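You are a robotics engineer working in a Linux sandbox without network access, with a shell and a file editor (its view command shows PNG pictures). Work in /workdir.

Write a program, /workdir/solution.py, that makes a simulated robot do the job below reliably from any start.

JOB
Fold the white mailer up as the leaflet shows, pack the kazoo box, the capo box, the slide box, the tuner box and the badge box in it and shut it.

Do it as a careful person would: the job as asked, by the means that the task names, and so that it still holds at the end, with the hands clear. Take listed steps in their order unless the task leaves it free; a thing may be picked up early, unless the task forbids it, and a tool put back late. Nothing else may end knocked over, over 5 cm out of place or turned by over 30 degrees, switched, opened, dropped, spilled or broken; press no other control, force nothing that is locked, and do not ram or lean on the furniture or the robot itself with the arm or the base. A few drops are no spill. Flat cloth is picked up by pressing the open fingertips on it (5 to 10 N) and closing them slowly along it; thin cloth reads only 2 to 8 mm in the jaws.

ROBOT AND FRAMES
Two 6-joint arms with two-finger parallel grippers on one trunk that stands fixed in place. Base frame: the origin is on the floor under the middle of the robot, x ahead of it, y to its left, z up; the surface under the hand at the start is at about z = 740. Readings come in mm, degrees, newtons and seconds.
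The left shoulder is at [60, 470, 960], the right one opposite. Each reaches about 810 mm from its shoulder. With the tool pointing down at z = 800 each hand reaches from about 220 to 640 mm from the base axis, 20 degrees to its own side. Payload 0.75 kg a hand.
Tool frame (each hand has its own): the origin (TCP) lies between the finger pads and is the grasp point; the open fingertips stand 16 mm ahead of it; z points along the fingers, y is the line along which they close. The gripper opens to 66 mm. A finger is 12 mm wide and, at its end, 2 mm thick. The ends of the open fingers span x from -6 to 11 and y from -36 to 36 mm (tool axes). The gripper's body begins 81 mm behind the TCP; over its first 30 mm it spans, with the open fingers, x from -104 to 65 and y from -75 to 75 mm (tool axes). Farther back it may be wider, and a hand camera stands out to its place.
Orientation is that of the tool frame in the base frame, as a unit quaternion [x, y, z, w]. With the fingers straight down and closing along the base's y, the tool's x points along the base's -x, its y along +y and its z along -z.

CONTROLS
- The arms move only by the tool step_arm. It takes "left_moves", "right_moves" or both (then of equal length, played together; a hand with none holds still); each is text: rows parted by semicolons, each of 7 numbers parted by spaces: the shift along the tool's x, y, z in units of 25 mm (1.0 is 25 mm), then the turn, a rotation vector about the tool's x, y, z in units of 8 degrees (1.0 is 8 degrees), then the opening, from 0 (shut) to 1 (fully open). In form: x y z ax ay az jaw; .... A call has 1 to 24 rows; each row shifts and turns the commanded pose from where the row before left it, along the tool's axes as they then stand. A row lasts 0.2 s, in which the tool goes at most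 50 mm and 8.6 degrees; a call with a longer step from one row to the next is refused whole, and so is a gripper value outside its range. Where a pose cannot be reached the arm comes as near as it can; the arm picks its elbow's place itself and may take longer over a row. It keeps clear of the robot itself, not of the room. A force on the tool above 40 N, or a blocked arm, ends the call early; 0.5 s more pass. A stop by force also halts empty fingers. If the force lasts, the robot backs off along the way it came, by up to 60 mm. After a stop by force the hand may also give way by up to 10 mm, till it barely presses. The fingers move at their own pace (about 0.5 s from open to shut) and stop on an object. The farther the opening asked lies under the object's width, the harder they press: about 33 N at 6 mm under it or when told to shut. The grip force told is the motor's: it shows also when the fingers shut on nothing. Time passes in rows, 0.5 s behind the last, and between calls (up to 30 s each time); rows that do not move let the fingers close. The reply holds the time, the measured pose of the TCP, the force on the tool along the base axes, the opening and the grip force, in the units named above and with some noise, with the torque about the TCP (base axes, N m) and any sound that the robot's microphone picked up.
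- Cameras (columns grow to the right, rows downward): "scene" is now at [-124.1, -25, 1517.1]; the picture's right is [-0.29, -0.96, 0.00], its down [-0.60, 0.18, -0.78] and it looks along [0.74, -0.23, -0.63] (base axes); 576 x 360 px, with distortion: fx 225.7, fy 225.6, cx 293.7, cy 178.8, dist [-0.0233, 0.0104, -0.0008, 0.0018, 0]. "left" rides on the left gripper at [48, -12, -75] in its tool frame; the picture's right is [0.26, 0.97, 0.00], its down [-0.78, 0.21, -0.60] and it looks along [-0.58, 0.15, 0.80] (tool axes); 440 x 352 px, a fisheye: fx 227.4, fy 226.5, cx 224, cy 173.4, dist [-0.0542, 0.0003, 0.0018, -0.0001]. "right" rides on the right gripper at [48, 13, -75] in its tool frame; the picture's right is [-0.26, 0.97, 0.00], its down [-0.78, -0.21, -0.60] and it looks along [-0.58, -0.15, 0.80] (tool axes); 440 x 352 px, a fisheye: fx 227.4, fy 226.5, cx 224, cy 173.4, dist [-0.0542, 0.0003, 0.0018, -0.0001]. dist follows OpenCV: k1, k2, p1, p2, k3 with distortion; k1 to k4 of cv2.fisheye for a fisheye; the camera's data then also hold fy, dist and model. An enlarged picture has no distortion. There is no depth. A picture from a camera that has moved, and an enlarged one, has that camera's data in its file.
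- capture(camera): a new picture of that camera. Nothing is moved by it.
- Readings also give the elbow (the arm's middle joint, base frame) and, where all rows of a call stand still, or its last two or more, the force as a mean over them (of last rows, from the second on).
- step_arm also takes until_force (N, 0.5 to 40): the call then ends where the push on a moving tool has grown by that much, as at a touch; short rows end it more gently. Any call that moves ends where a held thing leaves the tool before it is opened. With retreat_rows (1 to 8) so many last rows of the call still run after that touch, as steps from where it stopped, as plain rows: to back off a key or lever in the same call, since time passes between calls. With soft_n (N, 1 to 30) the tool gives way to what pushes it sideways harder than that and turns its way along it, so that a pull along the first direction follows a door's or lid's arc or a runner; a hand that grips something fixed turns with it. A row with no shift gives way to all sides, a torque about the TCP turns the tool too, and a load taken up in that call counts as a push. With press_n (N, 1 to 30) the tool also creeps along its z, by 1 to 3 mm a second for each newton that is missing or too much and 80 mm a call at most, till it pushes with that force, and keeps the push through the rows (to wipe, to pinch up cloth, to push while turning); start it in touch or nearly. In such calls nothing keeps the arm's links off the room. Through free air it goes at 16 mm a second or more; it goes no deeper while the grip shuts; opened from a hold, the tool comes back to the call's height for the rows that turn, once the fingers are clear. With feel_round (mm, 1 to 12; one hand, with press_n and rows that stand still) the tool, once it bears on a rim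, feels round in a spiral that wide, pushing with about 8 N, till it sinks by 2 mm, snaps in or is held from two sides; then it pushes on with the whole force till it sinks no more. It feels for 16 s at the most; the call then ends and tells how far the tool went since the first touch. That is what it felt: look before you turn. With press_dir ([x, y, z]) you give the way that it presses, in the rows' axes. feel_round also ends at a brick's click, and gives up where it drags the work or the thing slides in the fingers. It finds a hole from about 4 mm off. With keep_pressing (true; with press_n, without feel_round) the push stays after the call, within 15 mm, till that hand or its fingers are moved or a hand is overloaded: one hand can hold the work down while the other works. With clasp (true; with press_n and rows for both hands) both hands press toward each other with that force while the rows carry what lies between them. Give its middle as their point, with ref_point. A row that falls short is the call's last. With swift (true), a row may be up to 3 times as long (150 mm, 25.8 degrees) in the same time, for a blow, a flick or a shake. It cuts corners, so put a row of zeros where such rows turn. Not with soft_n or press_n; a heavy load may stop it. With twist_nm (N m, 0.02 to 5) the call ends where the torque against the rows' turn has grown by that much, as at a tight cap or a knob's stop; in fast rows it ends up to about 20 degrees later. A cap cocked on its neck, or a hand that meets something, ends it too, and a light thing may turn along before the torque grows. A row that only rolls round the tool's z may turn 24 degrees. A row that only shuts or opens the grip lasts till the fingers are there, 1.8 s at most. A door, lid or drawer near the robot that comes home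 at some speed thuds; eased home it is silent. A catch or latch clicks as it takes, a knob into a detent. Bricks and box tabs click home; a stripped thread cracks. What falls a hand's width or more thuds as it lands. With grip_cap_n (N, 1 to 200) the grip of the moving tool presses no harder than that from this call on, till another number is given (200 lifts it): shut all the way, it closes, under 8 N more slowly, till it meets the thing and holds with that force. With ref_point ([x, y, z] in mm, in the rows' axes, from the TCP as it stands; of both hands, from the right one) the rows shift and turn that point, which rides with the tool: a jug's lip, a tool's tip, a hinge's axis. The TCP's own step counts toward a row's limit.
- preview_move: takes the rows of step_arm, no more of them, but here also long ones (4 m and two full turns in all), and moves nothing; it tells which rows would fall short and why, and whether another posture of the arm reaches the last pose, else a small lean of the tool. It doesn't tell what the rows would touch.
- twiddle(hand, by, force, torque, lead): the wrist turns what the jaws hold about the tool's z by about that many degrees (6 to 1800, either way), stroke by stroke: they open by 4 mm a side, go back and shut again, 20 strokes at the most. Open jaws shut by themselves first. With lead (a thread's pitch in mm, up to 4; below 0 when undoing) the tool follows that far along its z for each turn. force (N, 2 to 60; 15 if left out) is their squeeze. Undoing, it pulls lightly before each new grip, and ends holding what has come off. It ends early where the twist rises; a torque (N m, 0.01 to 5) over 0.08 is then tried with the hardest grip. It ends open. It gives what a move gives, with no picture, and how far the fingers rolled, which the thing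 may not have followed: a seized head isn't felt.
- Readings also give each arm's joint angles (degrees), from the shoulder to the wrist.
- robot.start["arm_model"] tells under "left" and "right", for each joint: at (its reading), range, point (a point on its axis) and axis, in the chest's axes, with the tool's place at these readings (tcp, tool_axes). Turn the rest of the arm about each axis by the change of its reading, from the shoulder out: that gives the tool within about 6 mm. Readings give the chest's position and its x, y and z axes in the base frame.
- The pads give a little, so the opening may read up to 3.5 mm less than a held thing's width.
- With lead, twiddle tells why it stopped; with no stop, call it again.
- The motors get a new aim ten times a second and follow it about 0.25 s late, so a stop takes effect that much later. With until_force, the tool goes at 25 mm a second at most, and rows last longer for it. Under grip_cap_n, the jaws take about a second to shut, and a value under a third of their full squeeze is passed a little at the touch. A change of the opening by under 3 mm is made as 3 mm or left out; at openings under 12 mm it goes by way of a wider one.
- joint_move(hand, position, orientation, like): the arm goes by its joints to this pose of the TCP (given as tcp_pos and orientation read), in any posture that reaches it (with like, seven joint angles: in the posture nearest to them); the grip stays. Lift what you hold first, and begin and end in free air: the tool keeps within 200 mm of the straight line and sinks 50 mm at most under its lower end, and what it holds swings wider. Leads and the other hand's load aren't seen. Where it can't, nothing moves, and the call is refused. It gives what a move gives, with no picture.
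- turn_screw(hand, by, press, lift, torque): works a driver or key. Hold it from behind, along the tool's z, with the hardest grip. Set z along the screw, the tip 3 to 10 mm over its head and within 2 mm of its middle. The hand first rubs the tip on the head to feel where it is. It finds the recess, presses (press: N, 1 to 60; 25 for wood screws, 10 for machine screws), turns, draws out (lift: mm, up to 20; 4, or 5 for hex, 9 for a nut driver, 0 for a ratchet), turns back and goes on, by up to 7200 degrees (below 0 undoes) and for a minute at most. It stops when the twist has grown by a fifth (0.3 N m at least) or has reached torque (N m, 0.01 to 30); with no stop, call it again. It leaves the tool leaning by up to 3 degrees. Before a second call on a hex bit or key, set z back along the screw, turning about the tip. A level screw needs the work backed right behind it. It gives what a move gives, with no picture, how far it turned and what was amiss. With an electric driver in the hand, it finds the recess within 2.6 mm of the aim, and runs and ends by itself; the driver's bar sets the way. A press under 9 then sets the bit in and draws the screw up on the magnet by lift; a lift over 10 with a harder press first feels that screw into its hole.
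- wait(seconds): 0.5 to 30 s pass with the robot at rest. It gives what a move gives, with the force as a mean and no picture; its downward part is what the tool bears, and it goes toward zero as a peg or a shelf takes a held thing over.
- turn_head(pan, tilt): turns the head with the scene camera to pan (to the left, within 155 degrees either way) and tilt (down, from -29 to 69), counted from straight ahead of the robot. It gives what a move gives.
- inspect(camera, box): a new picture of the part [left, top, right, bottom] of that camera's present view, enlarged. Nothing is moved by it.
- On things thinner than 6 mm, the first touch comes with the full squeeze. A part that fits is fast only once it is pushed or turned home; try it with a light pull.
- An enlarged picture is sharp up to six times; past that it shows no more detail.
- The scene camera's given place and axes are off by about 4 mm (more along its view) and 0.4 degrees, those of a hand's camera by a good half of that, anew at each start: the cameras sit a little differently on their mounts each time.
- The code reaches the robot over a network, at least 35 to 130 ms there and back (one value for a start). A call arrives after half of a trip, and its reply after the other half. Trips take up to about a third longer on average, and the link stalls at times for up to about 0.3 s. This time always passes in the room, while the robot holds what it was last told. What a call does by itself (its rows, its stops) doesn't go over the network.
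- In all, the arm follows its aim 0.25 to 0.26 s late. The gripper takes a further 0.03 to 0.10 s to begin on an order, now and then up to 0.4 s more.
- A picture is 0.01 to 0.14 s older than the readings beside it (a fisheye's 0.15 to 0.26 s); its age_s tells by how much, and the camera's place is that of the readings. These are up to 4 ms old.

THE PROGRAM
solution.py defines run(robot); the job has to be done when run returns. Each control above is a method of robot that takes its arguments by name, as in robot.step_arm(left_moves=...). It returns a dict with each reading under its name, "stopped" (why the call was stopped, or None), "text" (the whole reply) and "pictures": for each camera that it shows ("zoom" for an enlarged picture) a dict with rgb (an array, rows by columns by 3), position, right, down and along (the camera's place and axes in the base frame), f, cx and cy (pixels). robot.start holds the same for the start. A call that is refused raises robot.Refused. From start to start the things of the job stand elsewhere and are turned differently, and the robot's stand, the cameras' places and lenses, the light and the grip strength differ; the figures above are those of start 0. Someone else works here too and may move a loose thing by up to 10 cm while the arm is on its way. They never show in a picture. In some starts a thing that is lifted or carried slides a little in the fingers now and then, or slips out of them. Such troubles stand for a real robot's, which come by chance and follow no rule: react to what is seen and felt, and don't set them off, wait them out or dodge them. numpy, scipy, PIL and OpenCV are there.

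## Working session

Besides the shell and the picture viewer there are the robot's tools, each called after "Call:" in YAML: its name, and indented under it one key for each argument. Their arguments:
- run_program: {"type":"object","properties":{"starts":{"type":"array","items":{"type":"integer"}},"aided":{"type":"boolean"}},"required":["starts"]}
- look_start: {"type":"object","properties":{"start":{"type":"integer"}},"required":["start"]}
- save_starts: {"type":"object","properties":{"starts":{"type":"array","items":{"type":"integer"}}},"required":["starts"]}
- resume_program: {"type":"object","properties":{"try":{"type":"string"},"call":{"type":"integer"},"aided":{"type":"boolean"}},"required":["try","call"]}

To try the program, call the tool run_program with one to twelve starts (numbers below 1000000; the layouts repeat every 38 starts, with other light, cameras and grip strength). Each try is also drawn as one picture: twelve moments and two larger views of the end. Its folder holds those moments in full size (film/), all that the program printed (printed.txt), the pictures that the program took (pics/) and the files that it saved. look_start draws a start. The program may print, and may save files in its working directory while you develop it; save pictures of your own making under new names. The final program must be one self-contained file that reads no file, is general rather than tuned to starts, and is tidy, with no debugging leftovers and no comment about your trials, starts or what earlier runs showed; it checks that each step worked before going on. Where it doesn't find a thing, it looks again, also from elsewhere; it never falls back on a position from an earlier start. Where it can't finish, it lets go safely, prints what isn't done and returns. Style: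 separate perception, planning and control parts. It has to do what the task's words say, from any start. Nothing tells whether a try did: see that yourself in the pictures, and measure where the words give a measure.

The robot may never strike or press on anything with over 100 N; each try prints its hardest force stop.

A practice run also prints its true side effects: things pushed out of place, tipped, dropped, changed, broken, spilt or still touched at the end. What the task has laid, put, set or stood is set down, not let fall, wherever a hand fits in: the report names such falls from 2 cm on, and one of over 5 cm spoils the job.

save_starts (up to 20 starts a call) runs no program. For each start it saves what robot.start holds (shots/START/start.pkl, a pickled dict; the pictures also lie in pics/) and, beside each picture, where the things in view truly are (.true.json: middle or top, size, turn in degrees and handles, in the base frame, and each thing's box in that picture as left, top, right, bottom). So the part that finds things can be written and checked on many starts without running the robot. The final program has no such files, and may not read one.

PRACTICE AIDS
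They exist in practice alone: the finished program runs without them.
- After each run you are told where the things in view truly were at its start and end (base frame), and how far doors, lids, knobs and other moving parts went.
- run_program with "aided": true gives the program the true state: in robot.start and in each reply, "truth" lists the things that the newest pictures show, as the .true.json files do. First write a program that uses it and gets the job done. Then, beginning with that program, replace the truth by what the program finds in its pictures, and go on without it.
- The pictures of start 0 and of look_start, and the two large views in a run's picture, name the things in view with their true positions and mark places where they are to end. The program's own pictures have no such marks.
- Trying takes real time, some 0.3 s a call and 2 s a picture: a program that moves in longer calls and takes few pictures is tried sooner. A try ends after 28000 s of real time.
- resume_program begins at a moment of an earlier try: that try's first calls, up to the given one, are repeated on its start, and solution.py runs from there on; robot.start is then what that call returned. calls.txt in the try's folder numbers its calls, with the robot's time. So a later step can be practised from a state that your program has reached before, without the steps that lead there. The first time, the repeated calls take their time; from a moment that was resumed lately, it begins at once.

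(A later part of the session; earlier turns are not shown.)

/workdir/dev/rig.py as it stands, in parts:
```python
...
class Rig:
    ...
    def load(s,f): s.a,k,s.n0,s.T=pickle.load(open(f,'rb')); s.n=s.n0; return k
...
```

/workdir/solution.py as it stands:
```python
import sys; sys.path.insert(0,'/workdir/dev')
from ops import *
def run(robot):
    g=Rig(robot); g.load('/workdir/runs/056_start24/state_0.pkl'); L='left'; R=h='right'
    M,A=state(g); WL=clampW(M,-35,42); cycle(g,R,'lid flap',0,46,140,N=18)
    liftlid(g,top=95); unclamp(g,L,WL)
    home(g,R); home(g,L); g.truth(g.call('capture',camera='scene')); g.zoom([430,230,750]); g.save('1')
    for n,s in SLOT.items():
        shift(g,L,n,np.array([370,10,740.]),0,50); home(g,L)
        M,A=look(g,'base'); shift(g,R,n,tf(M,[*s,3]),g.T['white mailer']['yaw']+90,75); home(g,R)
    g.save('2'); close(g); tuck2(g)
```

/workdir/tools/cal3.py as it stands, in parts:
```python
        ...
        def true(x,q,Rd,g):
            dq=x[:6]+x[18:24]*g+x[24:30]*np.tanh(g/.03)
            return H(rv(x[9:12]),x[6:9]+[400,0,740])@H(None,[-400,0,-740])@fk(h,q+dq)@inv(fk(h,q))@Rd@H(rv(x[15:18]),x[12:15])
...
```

View /workdir/view/a.png

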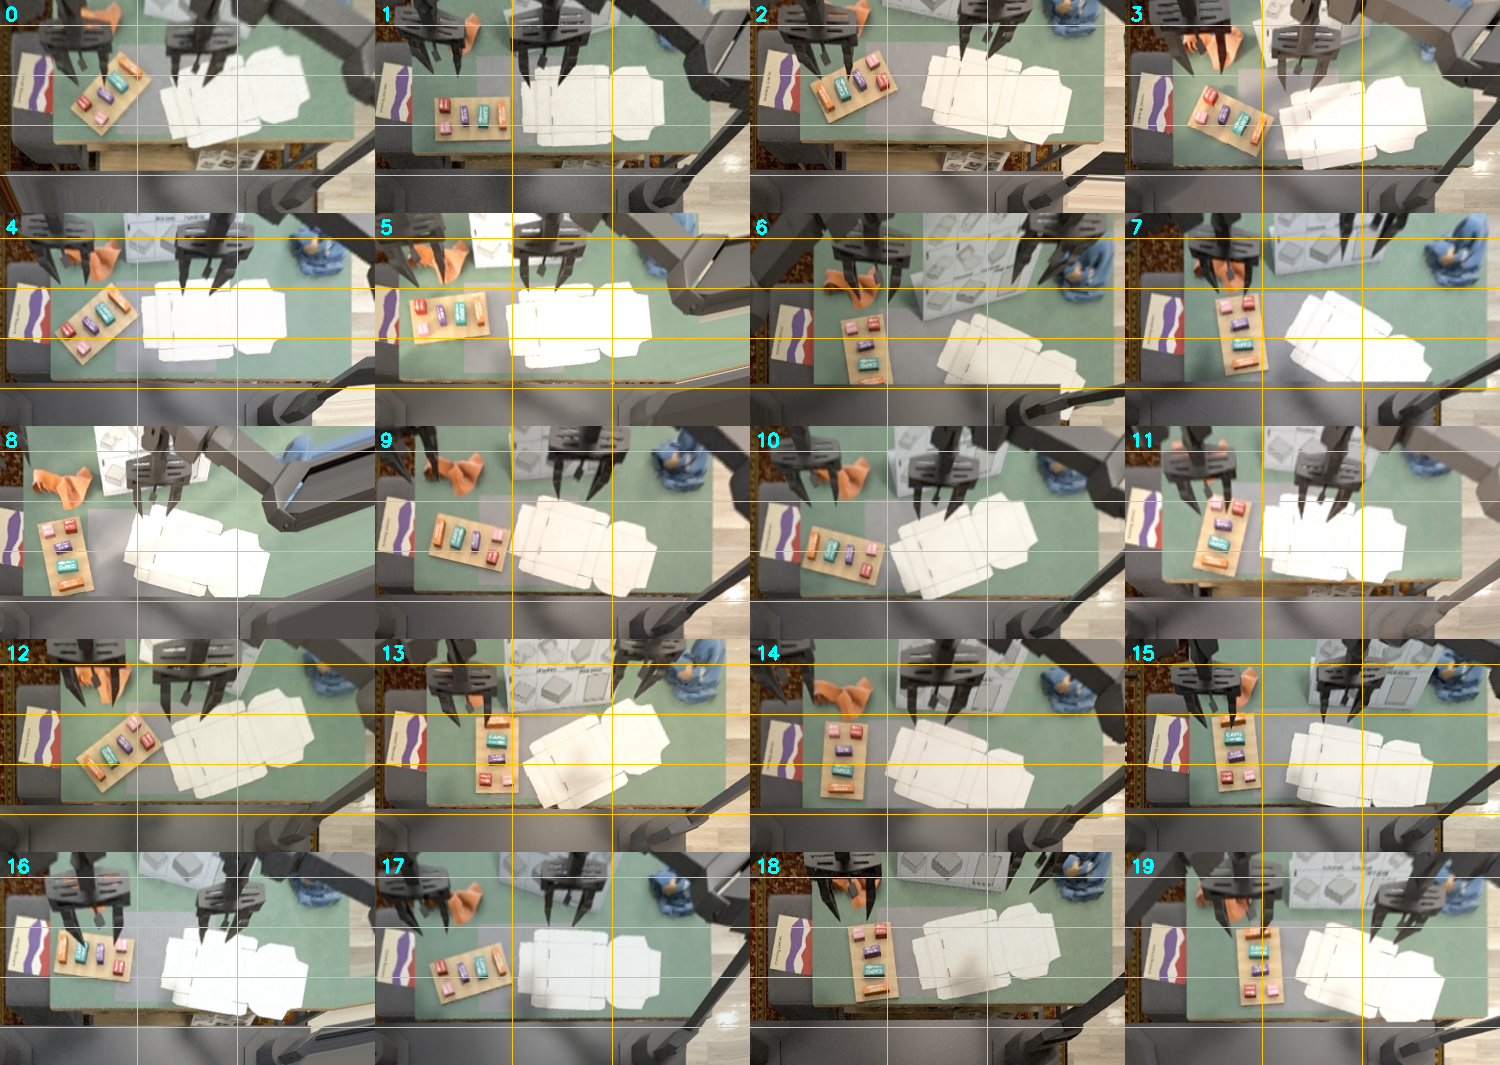

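```bash
cd /workdir && cat tools/cal3.py; cat runs/007_start24/solution.py | head -40; cat dev/arm0.py | head -5; python3 - <<'E'
import json
for s in (6,21):
  for c in ('right','left','scene'):
    for t in json.load(open(f'shots/{s}/pics/000_{c}.true.json'))['things']:
        if 'leaflet' in t['name'] or 'cloth' in t['name']: print(s,c,t)
E
cat shots/24/pics/000_scene.json; cat runs/059_start24/pics/$(ls runs/059_start24/pics | grep zoom.json | tail -1)
```

```text
import sys,pickle; sys.path.insert(0,'dev')
from base import *
from scipy.optimize import least_squares
np.set_printoptions(suppress=True,linewidth=200,precision=2)
def grav(h,q):
    e,w,R=links(h,q); s=SGN[h]; sh=shoulder(h)
    ax=np.array([[0,0,s],R[0][:,1],R[0][:,1],s*R[2][:,2],R[3][:,1],s*R[5][:,2]]); pt=np.array([sh,sh,e,w,w,w])
    ms=[(0.8,(sh+2*e)/3,2),(0.7,(e+w)/2+(w-e)*.1,3),(0.2,w+R[4]@[0,0,50],5),(0.6,w+R[5]@[-8,0,115],6)]
    t=np.zeros(6)
    for m,c,k in ms:
        for j in range(k): t[j]+=np.cross((c-pt[j])/1000,[0,0,-9.81*m])@ax[j]
    return t
for s in (24,22):
  m,log=pickle.load(open(f'runs/007_start{s}/cal.pkl','rb'))
  out=pickle.load(open(f'view/cal{s}.pkl','rb'))
  pics={r['t']:p for h,T,r,p in log}
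  for h in ('right','left'):
    D=[]
    for hh,r,Tt,f in out:
        if hh==h and f[1]>60 and f[1]>.93*f[2] and not(s==22 and h=='left' and len(D)>13):
            Rd=reading(r,h); p=pics[r['t']]; q=joints(r,h); X=inv(Rd)@cam_pose(p); D.append((q,Rd,X,p,f,grav(h,q),Tt))
    X0=D[0][2]
    for name,act in (('offs',list(range(0,9))+[12,13,14,15,16,17]),):
        def true(x,q,Rd,g):
            dq=x[:6]+x[18:24]*g+x[24:30]*np.tanh(g/.03)
            return H(rv(x[9:12]),x[6:9]+[400,0,740])@H(None,[-400,0,-740])@fk(h,q+dq)@inv(fk(h,q))@Rd@H(rv(x[15:18]),x[12:15])
        sig=np.r_[[3]*6,[5]*3,[1]*3,[3]*3,[2]*3,[3]*6,[2]*6]
        def res(y,per=False):
            x=np.zeros(30); x[act]=y[:-1]; E=[]
            for q,Rd,X,p,f,g,Tt in D:
                Pg,tgt,n,e=f[6]; k=np.abs(e)<.6
                E.append((((project(p,Pg[k],true(x,q,Rd,g)@X)-tgt[k])*n[k]).sum(1)+y[-1])*(1 if per else .5))
            return E if per else np.r_[np.concatenate(E),x/sig]
        o=least_squares(res,np.zeros(len(act)+1),loss='soft_l1'); o=least_squares(res,o.x,loss='cauchy',f_scale=.3); x=np.zeros(30); x[act]=o.x[:-1]
        E=res(o.x,True)
        dd=np.array([np.r_[Tt[:3,3]-true(x,q,Rd,g)[:3,3],vr(Tt[:3,:3]@true(x,q,Rd,g)[:3,:3].T)] for q,Rd,X,p,f,g,Tt in D])
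        print(s,h,len(D),name,'rms px',round(float(np.sqrt(np.mean(np.concatenate(E)**2))),2),'mad',np.median(np.abs(dd),0))
        print('  ',np.array([np.sqrt(np.mean(e**2)) for e in E]).round(1)); print('   dz',dd[:,2].round(1))
        if 1: print('   q',x[:6],'w',x[6:12],'t',x[12:18],'c',x[18:24],'l',x[24:],'b',o.x[-1].round(2))
import sys,pickle; sys.path.insert(0,'/workdir/dev')
from arm0 import *
def run(robot):
    g=Rig(robot); rng=np.random.default_rng(1); log=[]
    m=[t for t in robot.start['truth'] if t['name']=='white mailer'][0]
    C=np.array(m['centre'])
    g.go('left',H(DOWN,[300,300,1050]))
    for h in ('right','left'):
        n=0
        while n<(36 if h=='right' else 24):
            az=rng.uniform(0,360); t=rng.uniform(0,50)
            R=rv([t*np.cos(az),t*np.sin(az),0])@rz(rng.uniform(-100,100))@DOWN
            p=C+[rng.uniform(-130,100),rng.uniform(-150,250),rng.uniform(70,220)]
            T=H(R,p); q=ik(h,T)
            if q is None or (q<LO+10).any() or (q>HI-10).any() or q[4]<20 or q[2]<30 or abs(q[3])>100: continue
            cam=tf(T,[48,0,-75]); al=R@[-.58,0,.8]
            if al@unit(C-cam)<0.8: continue
            if tf(T,[[-104,75,-81],[-104,-75,-81],[65,75,-81],[65,-75,-81],[0,0,-200]])[:,0].max()>C[0]+200: continue
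            n+=1
            r=g.go(h,T,hold=2,v=45,w=8.4)
            pic=robot.capture(camera=h)['pictures'][h]
            log.append((h,T,{k:v for k,v in r.items() if k not in('pictures','truth')},pic))
        g.go(h,H(DOWN,[250,-350*SGN[h],1050]))
    pickle.dump((m,log),open('cal.pkl','wb'))
from base import *
class Rig:
    def __init__(s,robot,cmd=None):
        s.robot=robot; s.r=robot.start
        s.cmd=cmd or {h:reading(s.r,h) for h in SGN}; s.jaw={h:1. for h in SGN}
6 right {'name': 'mailer leaflet', 'centre': [619.0, -315.0, 873.0], 'size': [420.0, 193.0, 265.0], 'yaw': -74.0, 'tilt': 0, 'foot_top_z': [740.0, 1005.0], 'box': [162, 129, 391, 327]}
6 left {'name': 'mailer leaflet', 'centre': [619.0, -315.0, 873.0], 'size': [420.0, 193.0, 265.0], 'yaw': -74.0, 'tilt': 0, 'foot_top_z': [740.0, 1005.0], 'box': [31, 178, 149, 318]}
6 scene {'name': 'mailer leaflet', 'centre': [619.0, -315.0, 873.0], 'size': [420.0, 193.0, 265.0], 'yaw': -74.0, 'tilt': 0, 'foot_top_z': [740.0, 1005.0], 'box': [229, 34, 359, 170]}
21 right {'name': 'orange cloth', 'centre': [607.0, 144.0, 757.0], 'corners': [[694.0, 56.0, 741.0], [628.0, 240.0, 759.0], [521.0, 135.0, 741.0], [583.0, 34.0, 770.0]], 'top_z': 789.0, 'own_corners': [[582.0, 241.0, 741.0], [616.0, 168.0, 741.0], [694.0, 56.0, 741.0], [521.0, 135.0, 741.0]], 'lies_open': 0.29, 'box': [362, 100, 420, 133]}
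21 right {'name': 'mailer leaflet', 'centre': [670.0, -249.0, 873.0], 'size': [420.0, 193.0, 265.0], 'yaw': -88.0, 'tilt': 0, 'foot_top_z': [740.0, 1005.0], 'box': [147, 145, 370, 320]}
21 left {'name': 'orange cloth', 'centre': [607.0, 144.0, 757.0], 'corners': [[694.0, 56.0, 741.0], [628.0, 240.0, 759.0], [521.0, 135.0, 741.0], [583.0, 34.0, 770.0]], 'top_z': 789.0, 'own_corners': [[582.0, 241.0, 741.0], [616.0, 168.0, 741.0], [694.0, 56.0, 741.0], [521.0, 135.0, 741.0]], 'lies_open': 0.29, 'box': [158, 164, 279, 229]}
21 left {'name': 'mailer leaflet', 'centre': [670.0, -249.0, 873.0], 'size': [420.0, 193.0, 265.0], 'yaw': -88.0, 'tilt': 0, 'foot_top_z': [740.0, 1005.0], 'box': [35, 179, 156, 337]}
21 scene {'name': 'orange cloth', 'centre': [607.0, 144.0, 757.0], 'corners': [[694.0, 56.0, 741.0], [628.0, 240.0, 759.0], [521.0, 135.0, 741.0], [583.0, 34.0, 770.0]], 'top_z': 789.0, 'own_corners': [[582.0, 241.0, 741.0], [616.0, 168.0, 741.0], [694.0, 56.0, 741.0], [521.0, 135.0, 741.0]], 'lies_open': 0.29, 'box': [183, 141, 255, 180]}
21 scene {'name': 'mailer leaflet', 'centre': [670.0, -249.0, 873.0], 'size': [420.0, 193.0, 265.0], 'yaw': -88.0, 'tilt': 0, 'foot_top_z': [740.0, 1005.0], 'box': [263, 58, 397, 163]}
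{"position": [-123.3, 10.8, 1512.3], "right": [0.1279, -0.9918, 0.0], "down": [-0.6661, -0.0859, -0.7409], "along": [0.7349, 0.0948, -0.6716], "f": 234.1, "cx": 293.7, "cy": 178.8, "fy": 234.0, "dist": [-0.0233, 0.0104, -0.0008, 0.0018, 0], "model": "radial", "age_s": 0.044}{"position": [-123.3, 10.8, 1512.3], "right": [0.1282, -0.9918, 0.0], "down": [-0.666, -0.0861, -0.7409], "along": [0.7348, 0.095, -0.6716], "f": 3448.6, "cx": 55.2, "cy": -739.5, "age_s": 0.041}
```

```bash
cd /workdir && for r in 042 043 045 046 047; do echo "== $r"; tail -n +4 runs/${r}_start24/solution.py; cut -c1-170 runs/${r}_start24/printed.txt | head -24; done; python3 -c "
import cv2;print(cv2.imread('runs/053_start24/pics/1148_zoom.png').shape)"
```

```text
== 042
    g=Rig(robot); g.load('/workdir/runs/041_start24/state_1.pkl'); L='left'; R=h='right'
    M,A=look(g,'base'); drag(g,h,441-M[0,3],-178-M[1,3],N=12)
    g.save('0')
    W=roll2(g)
    def leave(): g.a[L].F*=0; g.line(L,W(15,72),W(-60,120),v=10)
    V=tuckin(g,leave)
    g.save('2')
    g.grip(R,.9); rep(g,R,'open','front wall')
drag [48. 89.] -2.6 -> [ 440. -193.]
SAVED 0 t 572.1 call 371
   pinch jaw 2 33 F 2 3 9 lbe=75 ls=79 rbe=68 rfe=78 rs=69 M=437,-194,741 -161
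   roll jaw 0 26 F -5 13 5 fw=2 iw=12 wt=57 M=437,-196,741 -161 [-73.2 -68.8  45.2] [-71.9 -72.   46.4]
   roll jaw 0 26 F -6 14 2 fw=35 iw=10 M=437,-196,741 -161 [-38.9 -65.6  67.6] [-36.6 -72.   70.4]
   roll jaw 0 25 F -6 14 2 fw=55 lfe=79 wt=56 M=437,-196,741 -161 [-12.3 -65.7  79.8] [-11.2 -72.   81. ]
   erect jaw 0 26 F -5 11 2 rfe=89 rs=92 M=437,-196,741 -161
   roll jaw 0 26 F -7 16 1 fw=78 iw=6 lfe=86 wt=47 M=437,-196,741 -161 [ 15.6 -65.5  83.3] [ 17.9 -72.   85.6]
   roll jaw 0 26 F -8 17 4 fw=90 lfe=101 M=438,-195,741 -161 [ 38.  -65.4  80.8] [ 37.6 -72.   77.5]
   roll jaw 0 26 F -6 14 9 iw=14 lfe=109 wt=66 M=438,-195,741 -161 [ 45.5 -65.3  65.5] [ 43.2 -72.   57.5]
   roll jaw 0 25 F 8 -17 7 fw=89 iw=27 lfe=107 wt=70 M=438,-195,741 -161 [ 45.  -65.4  57.1] [ 38.1 -72.   37.3]
SAVED roll t 608.2 call 399
   off jaw 0 26 F 6 -11 6 ls=88 rs=88 wt=72 M=438,-195,741 -161
SAVED off t 611.6 call 402
   land jaw 66 0 F -2 -3 7 iw=25 lfe=90 ls=89 rs=89 wt=92 M=438,-194,741 -161 [33.3 51.  39.6]
   left off jaw 66 0 F -0 -2 4 iw=24 lfe=90 wt=94 M=437,-191,741 -161 [33.  50.4 37.5]
   tuck jaw 55 0 F -11 -7 4 iw=22 M=436,-188,741 -161 [30.6 50.5 37.4]
   tuck jaw 44 0 F -11 -8 5 iw=25 wt=97 M=436,-185,741 -161 [25.7 51.7 33.9]
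STOP stopped in row 4 (right hand): the held thing left the tool; the commanded pose is now the measured 
   tuck jaw 29 5 F 6 5 3 iw=43 M=436,-187,741 -161 [16.4 52.7 30.5]
   tuck jaw 22 6 F -10 -12 4 iw=53 M=439,-189,741 -162 [13.3 55.7 31.3]
   tuck jaw 16 33 F -3 -4 6 iw=64 M=439,-190,741 -162 [ 9.1 55.8 31.4]
   shut jaw 16 33 F -3 -4 5  M=439,-190,741 -162 [ 9.  55.8 31.4]
SAVED 2 t 635.0 call 423
== 043
    g=Rig(robot); F=g.load('/workdir/runs/042_start24/state_off.pkl')['F']; L='left'; R=h='right'
    W=lambda u,z:F@pose([u,-72,z],[sd(33),0,-cd(33)],[0,1,0])
    def leave(): g.a[L].F*=0; g.line(L,W(15,72),W(-60,120),v=10)
    V=tuckin(g,leave)
    g.save('2')
    g.grip(R,.5); rep(g,R,'open','front wall'); g.line(R,V(20,100,0,33)); rep(g,R,'off','front wall'); g.save('3')
   land jaw 66 0 F -9 -7 5 fw=88 iw=25 lbe=75 lfe=93 ls=90 rbe=68 rfe=90 rs=89 wt=91 M=438,-194,741 -161 [43.4 50.7 36. ]
   left off jaw 66 0 F -8 -7 4 fw=87 lfe=89 ls=89 wt=93 M=438,-194,741 -161 [43.1 51.1 34.7]
   tuck jaw 53 0 F -9 -6 6 iw=28 wt=97 M=438,-188,741 -161 [35.3 52.4 28.4]
   tuck jaw 36 1 F -10 -9 8 iw=45 M=438,-190,741 -161 [23.4 52.9 23.5]
   tuck jaw 21 7 F -12 -10 10 iw=64 wt=96 M=439,-193,741 -161 [14.2 53.3 22.4]
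   tuck jaw 13 21 F -12 -12 12 iw=97 ls=88 rs=88 wt=74 M=440,-193,741 -161 [ 8.5 54.9 23.4]
   shut jaw 13 20 F -13 -12 13  M=440,-193,741 -161 [ 8.3 55.1 23.4]
SAVED 2 t 632.8 call 421
   open jaw 33 0 F -4 -5 2 fw=88 iw=80 M=439,-189,741 -161
   off jaw 33 2 F -3 -2 -6 bw=2 iw=72 wt=72 M=436,-182,805 -160 tilt 13
SAVED 3 t 635.8 call 425
== 045
    g=Rig(robot); g.load('/workdir/runs/044_start24/state_2.pkl'); L='left'; R=h='right'
    M,A=look(g,'front wall'); F=hinge(M,{},'front wall',0); T=g.goal(R); a=g.a[R]
    say=lambda t:rep(g,R,t,'front wall',g.tip(R,F))
    g.grip(R,.5); g.line(R,H(None,[0,0,90])@T); g.save('0')
    M,A=look(g,'front wall'); F=hinge(M,{},'front wall',0)
    W=lambda z:F@pose([4,0,z],[0,0,-1],[0,1,0])
    g.jgo(R,W(85),jaw=.3); g.line(R,W(64),v=6); g.settle(R); g.line(R,W(56),v=3); a.Fp=TIP
    for N in (6,12,18,24):
        a.F=np.array([0,0,-N*1.]); r=g.grip(R,.3,3); say(N)
    print(r['text'][-500:])
    a.F*=0; g.line(R,W(120)); say('off'); g.save('1')
SAVED 0 t 643.9 call 436
   6 jaw 20 0 F -2 -2 8 fw=90 iw=108 lbe=75 ls=88 rbe=68 rfe=90 rs=88 wt=70 M=444,-199,741 -161 [ 4.1  0.2 56.2]
   12 jaw 20 0 F 2 1 12  M=444,-199,741 -161 [ 4.   0.1 55.9]
   18 jaw 20 0 F 7 7 20  M=444,-199,741 -161 [ 4.1  0.1 55.7]
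   24 jaw 20 0 F 1 1 23  M=444,-199,741 -161 [ 4.3  0.2 55.6]
ientation: [0.586, 0.81, 0.02, -0.016]
right_contact_force: [0.8, 1.2, 23.3]
right_mean force: [3.09, 3.52, 24.87]
right_ft_torque: [0.23, -0.04, -0.04]
right_opening: 19.7
right_finger_force: 0.0
right_joint angles: [43.9, 37.4, 0.0, 82.3, 2.6, 58.4, 114.4]
right_elbow: [225.0, -311.0, 1162.0]
right joints allow a turn about the tool's z of: [60.0, -290.0]
chest position: [-0.1, 0.2, 960.0]
chest axes: [[1.0, 0.0, 0.0002], [0.0, 1.0, -0.0002], [-0.0002, 0.0002, 1.0]]
head pan, tilt: [7.4, 42.2]
   off jaw 20 0 F -1 -2 -5  M=442,-202,741 -161 [  3.4  -0.9 119.5]
SAVED 1 t 658.9 call 452
== 046
    g=Rig(robot); g.load('/workdir/runs/045_start24/state_1.pkl'); L='left'; R=h='right'; a=g.a[R]
    g.line(L,H(None,[-30,150,60])@g.goal(L))
    def peek():
        M,A=look(g,'front wall'); F=hinge(M,{},'front wall',0)
        T=F@pose([45,-58,60],[-sd(15),0,-cd(15)],[0,1,0]); T=T if tf(inv(F)@T,[50,0,0])[0]>60 else F@pose([45,-58,60],[-sd(15),0,-cd(15)],[0,-1,0])
        g.jgo(R,H(None,[0,0,50])@T,jaw=1.); g.line(R,T); handzoom(g,R,tf(inv(g.now(R))@F,[8,-58,6]),50); g.line(R,H(None,[0,0,50])@T); return F
    F=peek()
    say=lambda t:rep(g,R,t,'front wall',g.tip(R,F))
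    def W(z,p,d=9,o=o0): return F@pose([3.4,0,z],[-sd(p),0,-cd(p)],[o,0,0])
    g.jgo(R,W(100,0),jaw=.5); g.line(R,W(65,0)); g.settle(R); g.line(R,W(9,0),v=6); g.settle(R); g.grip(R,0,6); say('shut')
    for p in (5,10,15): g.line(R,W(9,p),w=2); say(p)
    g.grip(R,.6); say('open'); g.line(R,W(100,0)); peek(); g.save('0')
o0=-1
   shut jaw 8 32 F -7 -7 2 fw=90 iw=112 lbe=75 ls=88 rbe=68 rfe=90 rs=88 wt=68 M=443,-205,742 -161 [3.4 0.6 9.1]
   5 jaw 8 33 F 9 8 -1 bw=1 iw=107 wt=73 M=443,-203,743 -161 tilt 1 [ 1.5  0.5 12.5]
   10 jaw 10 33 F 9 8 4 bw=2 iw=103 wt=78 M=443,-204,746 -161 tilt 2 [ 1.5  1.7 16.4]
  SOUND 689.9 ['heard: click, click'] ['heard']
   15 jaw 12 33 F 9 7 6 bw=4 iw=100 wt=80 M=444,-203,747 -161 tilt 4 [ 0.5  2.3 20.2]
   open jaw 39 0 F -0 1 -1 bw=-0 fw=90 M=443,-203,742 -161 [ 0.9  2.5 19.4]
SAVED 0 t 700.4 call 482
== 047
    g=Rig(robot); g.load('/workdir/runs/046_start24/state_0.pkl'); L='left'; R=h='right'; a=g.a[R]
    carry(g,R,420,-190,-175); g.save('c'); look(g,'lid flap'); look(g,'left lid wing'); print([n[13:] for n in g.T if n.startswith('white')]); assert os.environ.get('DRY') or 'white mailer lid flap' in g.T
    fold(g,R,'left lid wing',8,45,81,172,N=23,S=7.5); g.save('0')
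    fold(g,R,'right lid wing',8,45,81,172,N=23,S=7.5); g.save('1')
    fold(g,R,'lid flap',0,46,50,120,N=23,S=7.5); g.save('2')
   carried jaw 27 0 F -1 -1 -6 fw=90 iw=100 lbe=75 ls=89 rbe=68 rfe=90 rs=89 wt=79 M=417,-189,741 -175
SAVED c t 720.9 call 495
['', 'inside', 'front wall', 'wall top', 'inner wall', 'right front ear', 'right side', 'left front ear', 'left side', 'back wall', 'right back ear', 'left back ear', 'le
Traceback (most recent call last):
  File "solution.py", line 5, in run
    carry(g,R,420,-190,-175); g.save('c'); look(g,'lid flap'); look(g,'left lid wing'); print([n[13:] for n in g.T if n.startswith('white')]); assert os.environ.get('DRY'
                                                                                                                                                      ^^^^^^^^^^^^^^^^^^^^
AssertionError
(358, 576, 3)
```

```bash
cd /workdir; ls; ls dev tools runs | head -150; wc dev/*.py tools/*.py
```

```text
dev
pics
runs
shots
solution.py
start0
tools
view
dev:
__pycache__
arm0.py
base.py
fit0.py
model.py
ops.py
rig.py

runs:
003_start0
004_start0
005_start0
006_start0
007_start22
007_start24
008_start24
009_start24
010_start24
011_start24
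012_start24
013_start24
014_start24
015_start24
016_start24
017_start24
018_start24
019_start24
020_start24
021_start24
022_start24
023_start24
024_start0
024_start2
025_start24
026_start24
027_start24
028_start24
029_start24
030_start24
031_start24
032_start24
033_start24
034_start24
035_start24
036_start24
037_start24
038_start24
039_start24
040_start24
041_start24
042_start24
043_start24
044_start24
045_start24
046_start24
047_start24
048_start24
049_start24
050_start24
051_start24
052_start24
053_start24
054_start24
055_start24
056_start24
057_start24
058_start24
059_start24

tools:
cal1.py
cal2.py
cal3.py
dry.py
fr2.py
fr3.py
fr4.py
fr5.py
geo.py
lib0.py
mont.py
plot.py
rect.py
stiff.py
summ.py
top.py
   21    73   992 dev/arm0.py
   71   209  4166 dev/base.py
   45   117  2452 dev/fit0.py
   27   107  1739 dev/model.py
  289  1238 21052 dev/ops.py
  194   821 12111 dev/rig.py
   15    38   808 tools/cal1.py
   38   117  2271 tools/cal2.py
   39   126  2338 tools/cal3.py
   39   150  2284 tools/dry.py
   22    93  1188 tools/fr2.py
   28   152  1883 tools/fr3.py
   17    82  1103 tools/fr4.py
   14    93  1103 tools/fr5.py
   19    70  1134 tools/geo.py
    2    10    71 tools/lib0.py
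   14    69   871 tools/mont.py
   14    53   914 tools/plot.py
   27    53  1456 tools/rect.py
   25    87  1439 tools/stiff.py
    9    43   575 tools/summ.py
   12    37   709 tools/top.py
  981  3838 62659 total
```

```bash
cd /workdir; cat dev/base.py dev/model.py
```

```text
import numpy as np, cv2
from scipy.spatial.transform import Rotation as Rot

def rx(a):
    c,s=np.cos(np.radians(a)),np.sin(np.radians(a)); return np.array([[1,0,0],[0,c,-s],[0,s,c]])
def ry(a):
    c,s=np.cos(np.radians(a)),np.sin(np.radians(a)); return np.array([[c,0,s],[0,1,0],[-s,0,c]])
def rz(a):
    c,s=np.cos(np.radians(a)),np.sin(np.radians(a)); return np.array([[c,-s,0],[s,c,0],[0,0,1]])
def rv(v): return Rot.from_rotvec(np.asarray(v,float),degrees=True).as_matrix()
def vr(R): return Rot.from_matrix(R).as_rotvec(degrees=True)
def H(R=None,p=(0,0,0)):
    T=np.eye(4); T[:3,3]=p
    if R is not None: T[:3,:3]=R
    return T
def inv(T): return H(T[:3,:3].T,-T[:3,:3].T@T[:3,3])
def tf(T,P): return np.asarray(P,float)@T[:3,:3].T+T[:3,3]
def unit(v): v=np.asarray(v,float); return v/np.linalg.norm(v)
def wrap(a): return (a+180)%360-180
DOWN=np.diag([-1.,1,-1])
SGN={'left':-1,'right':1}
LO=np.array([-175,-104,2,-175,-105,-175.]); HI=np.array([175,70,178,175,126,175.])
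def shoulder(h): return np.array([60,-470.*SGN[h],960])
def links(h,q):
    s=SGN[h]; R1=rz(s*q[0]); R2=R1@ry(q[1]); e=shoulder(h)+R2@[60,0,300]
    R3=R2@ry(q[2]); w=e+R3@[0,0,300]; R4=R3@rz(s*q[3]); R5=R4@ry(q[4]); R6=R5@rz(s*q[5])
    return e,w,(R1,R2,R3,R4,R5,R6)
def fk(h,q):
    e,w,R=links(h,q); return H(R[5],w+R[5]@[0,0,200])
def jac(h,q):
    e,w,R=links(h,q); s=SGN[h]; p=w+R[5]@[0,0,200]
    ax=np.array([[0,0,s],R[0][:,1],R[0][:,1],s*R[2][:,2],R[3][:,1],s*R[5][:,2]])
    pt=np.array([shoulder(h),shoulder(h),e,w,w,w])
    return np.vstack([np.cross(ax,p-pt).T,ax.T])
def ik(h,T,like=None,flip=None):
    s=SGN[h]; w=T[:3,3]-T[:3,2]*200-shoulder(h); L=np.hypot(60,300); d=np.linalg.norm(w)
    c=(d*d-L*L-9e4)/(600*L)
    if abs(c)>1: return None
    b=np.arccos(c); a=np.arctan2(np.hypot(w[0],w[1]),w[2])-np.arctan2(300*np.sin(b),L+300*c); k=np.degrees(np.arctan2(60,300))
    q1=np.degrees(np.arctan2(w[1],w[0])); q2=np.degrees(a)-k; q3=np.degrees(b)+k
    M=(rz(q1)@ry(q2+q3)).T@T[:3,:3]
    q5=np.degrees(np.arccos(np.clip(M[2,2],-1,1))); q4=np.degrees(np.arctan2(M[1,2],M[0,2])); q6=np.degrees(np.arctan2(M[2,1],-M[2,0]))
    A=np.array([s*q1,q2,q3,s*q4,q5,s*q6]); B=np.array([s*q1,q2,q3,wrap(s*q4+180),-q5,wrap(s*q6+180)])
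    if like is None: return B if flip else A
    for X in (A,B): X[[3,5]]=like[[3,5]]+wrap(X[[3,5]]-like[[3,5]])
    return A if np.abs(A-like).sum()<=np.abs(B-like).sum() else B
def joints(r,h): return np.delete(np.array(r[h+'_joint angles'],float),2)
def reading(r,h): return H(Rot.from_quat(r[h+'_orientation']).as_matrix(),r[h+'_tcp_pos'])

def cam_pose(p):
    U,_,V=np.linalg.svd(np.array([p['right'],p['down'],p['along']]).T); return H(U@V,p['position'])
def lens(p,X):
    x,y,z=X[...,0],X[...,1],X[...,2]; m=p.get('model')
    if m=='fisheye':
        r=np.hypot(x,y)+1e-9; t=np.arctan2(r,z); k=p['dist']; t2=t*t
        s=t*(1+t2*(k[0]+t2*(k[1]+t2*(k[2]+t2*k[3]))))/r; a,b=x*s,y*s
    else:
        z=np.maximum(z,1e-3); a,b=x/z,y/z
        if m=='radial':
            k=p['dist']; r2=a*a+b*b; s=1+r2*(k[0]+r2*(k[1]+r2*k[4]))
            a,b=a*s+2*k[2]*a*b+k[3]*(r2+2*a*a),b*s+k[2]*(r2+2*b*b)+2*k[3]*a*b
    return np.stack([p['f']*a+p['cx'],p.get('fy',p['f'])*b+p['cy']],-1)
def project(p,P,T=None): return lens(p,tf(inv(cam_pose(p) if T is None else T),P))
def sample(im,uv):
    sh=uv.shape[:-1]; u=uv.reshape(-1,2).astype('f4'); n=len(u); pad=-n%1000
    u=np.vstack([u,np.zeros((pad,2),'f4')]).reshape(-1,1000,2)
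    o=cv2.remap(im,u,None,cv2.INTER_LINEAR,borderMode=cv2.BORDER_REPLICATE)
    return o.reshape((-1,)+im.shape[2:])[:n].reshape(sh+im.shape[2:])
def lerp(A,B,t): return H(A[:3,:3]@rv(vr(A[:3,:3].T@B[:3,:3])*t),A[:3,3]+(B[:3,3]-A[:3,3])*t)
HALF=[(0,-202.5),(40.3,-202.5),(43,-205.5),(73.3,-205.5),(76.2,-202.5),(99.7,-202.5),(102.8,-146),(107,-146),(109.7,-147.8),(146.5,-147.8),(156.8,-128),(156.8,-88.7),(158.8,-88.7),(158.8,88.7),(156.8,88.7),(156.8,128),(146.5,147.8),(109.7,147.8),(106,145.5),(102.5,145.5),(102.5,151.5),(110,153.5),(118,159),(128,169),(138,184),(146,201),(146,294.5),(102.5,312),(102.5,318.5),(96.3,319.5),(85,363.5),(0,363.5)]
OUT=np.array(HALF+[(-x,y) for x,y in HALF[-2:0:-1]],float)
from base import *
# name: parent, hinge point (flat), outward direction (flat), outline
def rect(x0,x1,y0,y1): return [(x0,y0),(x1,y0),(x1,y1),(x0,y1)]
def sym(h): return h+[(-x,y) for x,y in h[::-1]]
PAN={'base':(None,(0,0),(0,0),rect(-106.5,106.5,-91.7,91.6)),
 'front wall':('base',(0,-91.7),(0,-1),sym([(106.5,-91.7),(106.5,-144.7)])),
 'wall top':('front wall',(0,-144.7),(0,-1),sym([(102.8,-144.7),(102.8,-151.5)])),
 'inner wall':('wall top',(0,-151.5),(0,-1),sym([(102.6,-151.5),(99.7,-202.5),(76.2,-202.5),(73.3,-205.5),(43,-205.5),(40.3,-202.5)])),
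 'back wall':('base',(0,91.6),(0,1),sym([(106,91.6),(106,144.6)])),
 'lid':('back wall',(0,144.6),(0,1),sym([(101,144.6),(101,317.6)])),
 'lid flap':('lid',(0,317.6),(0,1),sym([(96.6,317.6),(85,363.5)]))}
for n,s in (('left',-1),('right',1)):
    m=lambda P:[(s*x,y) for x,y in P]
    PAN[n+' side']=('base',(s*106.5,0),(s,0),m(rect(106.5,158.8,-88.2,88.2)))
    for e,t in (('front',-1),('back',1)):
        PAN[f'{n} {e} ear']=(n+' side',(s*133,t*88.2),(0,t),m([(x,t*y) for x,y in [(109.7,88.2),(156.8,88.2),(156.8,128),(146.5,147.8),(109.7,147.8)]]))
    PAN[n+' lid wing']=('lid',(s*101,240),(s,0),m([(101,151.5),(110,153.5),(118,159),(128,169),(138,184),(146,201),(146,294.5),(101,312.5)]))
def place(M,A,n):
    """flat coordinates -> base"""
    par,p,o,_=PAN[n]
    if par is None: return M
    c=np.array([*p,1.5]); R=rv(np.cross([*o,0],[0,0,1])*A.get(n,0))
    return place(M,A,par)@H(R,c-R@c)
def hinge(M,A,n,along=0):
    """origin on the hinge at the parent's underside, x inward, z the parent's upper normal"""
    par,p,o,_=PAN[n]; u=-np.array([*o,0.]); v=np.cross([0,0,1],u)
    return place(M,A,par)@H(np.array([u,v,[0,0,1]]).T,np.array([*p,0])+np.abs(v)*along)
```

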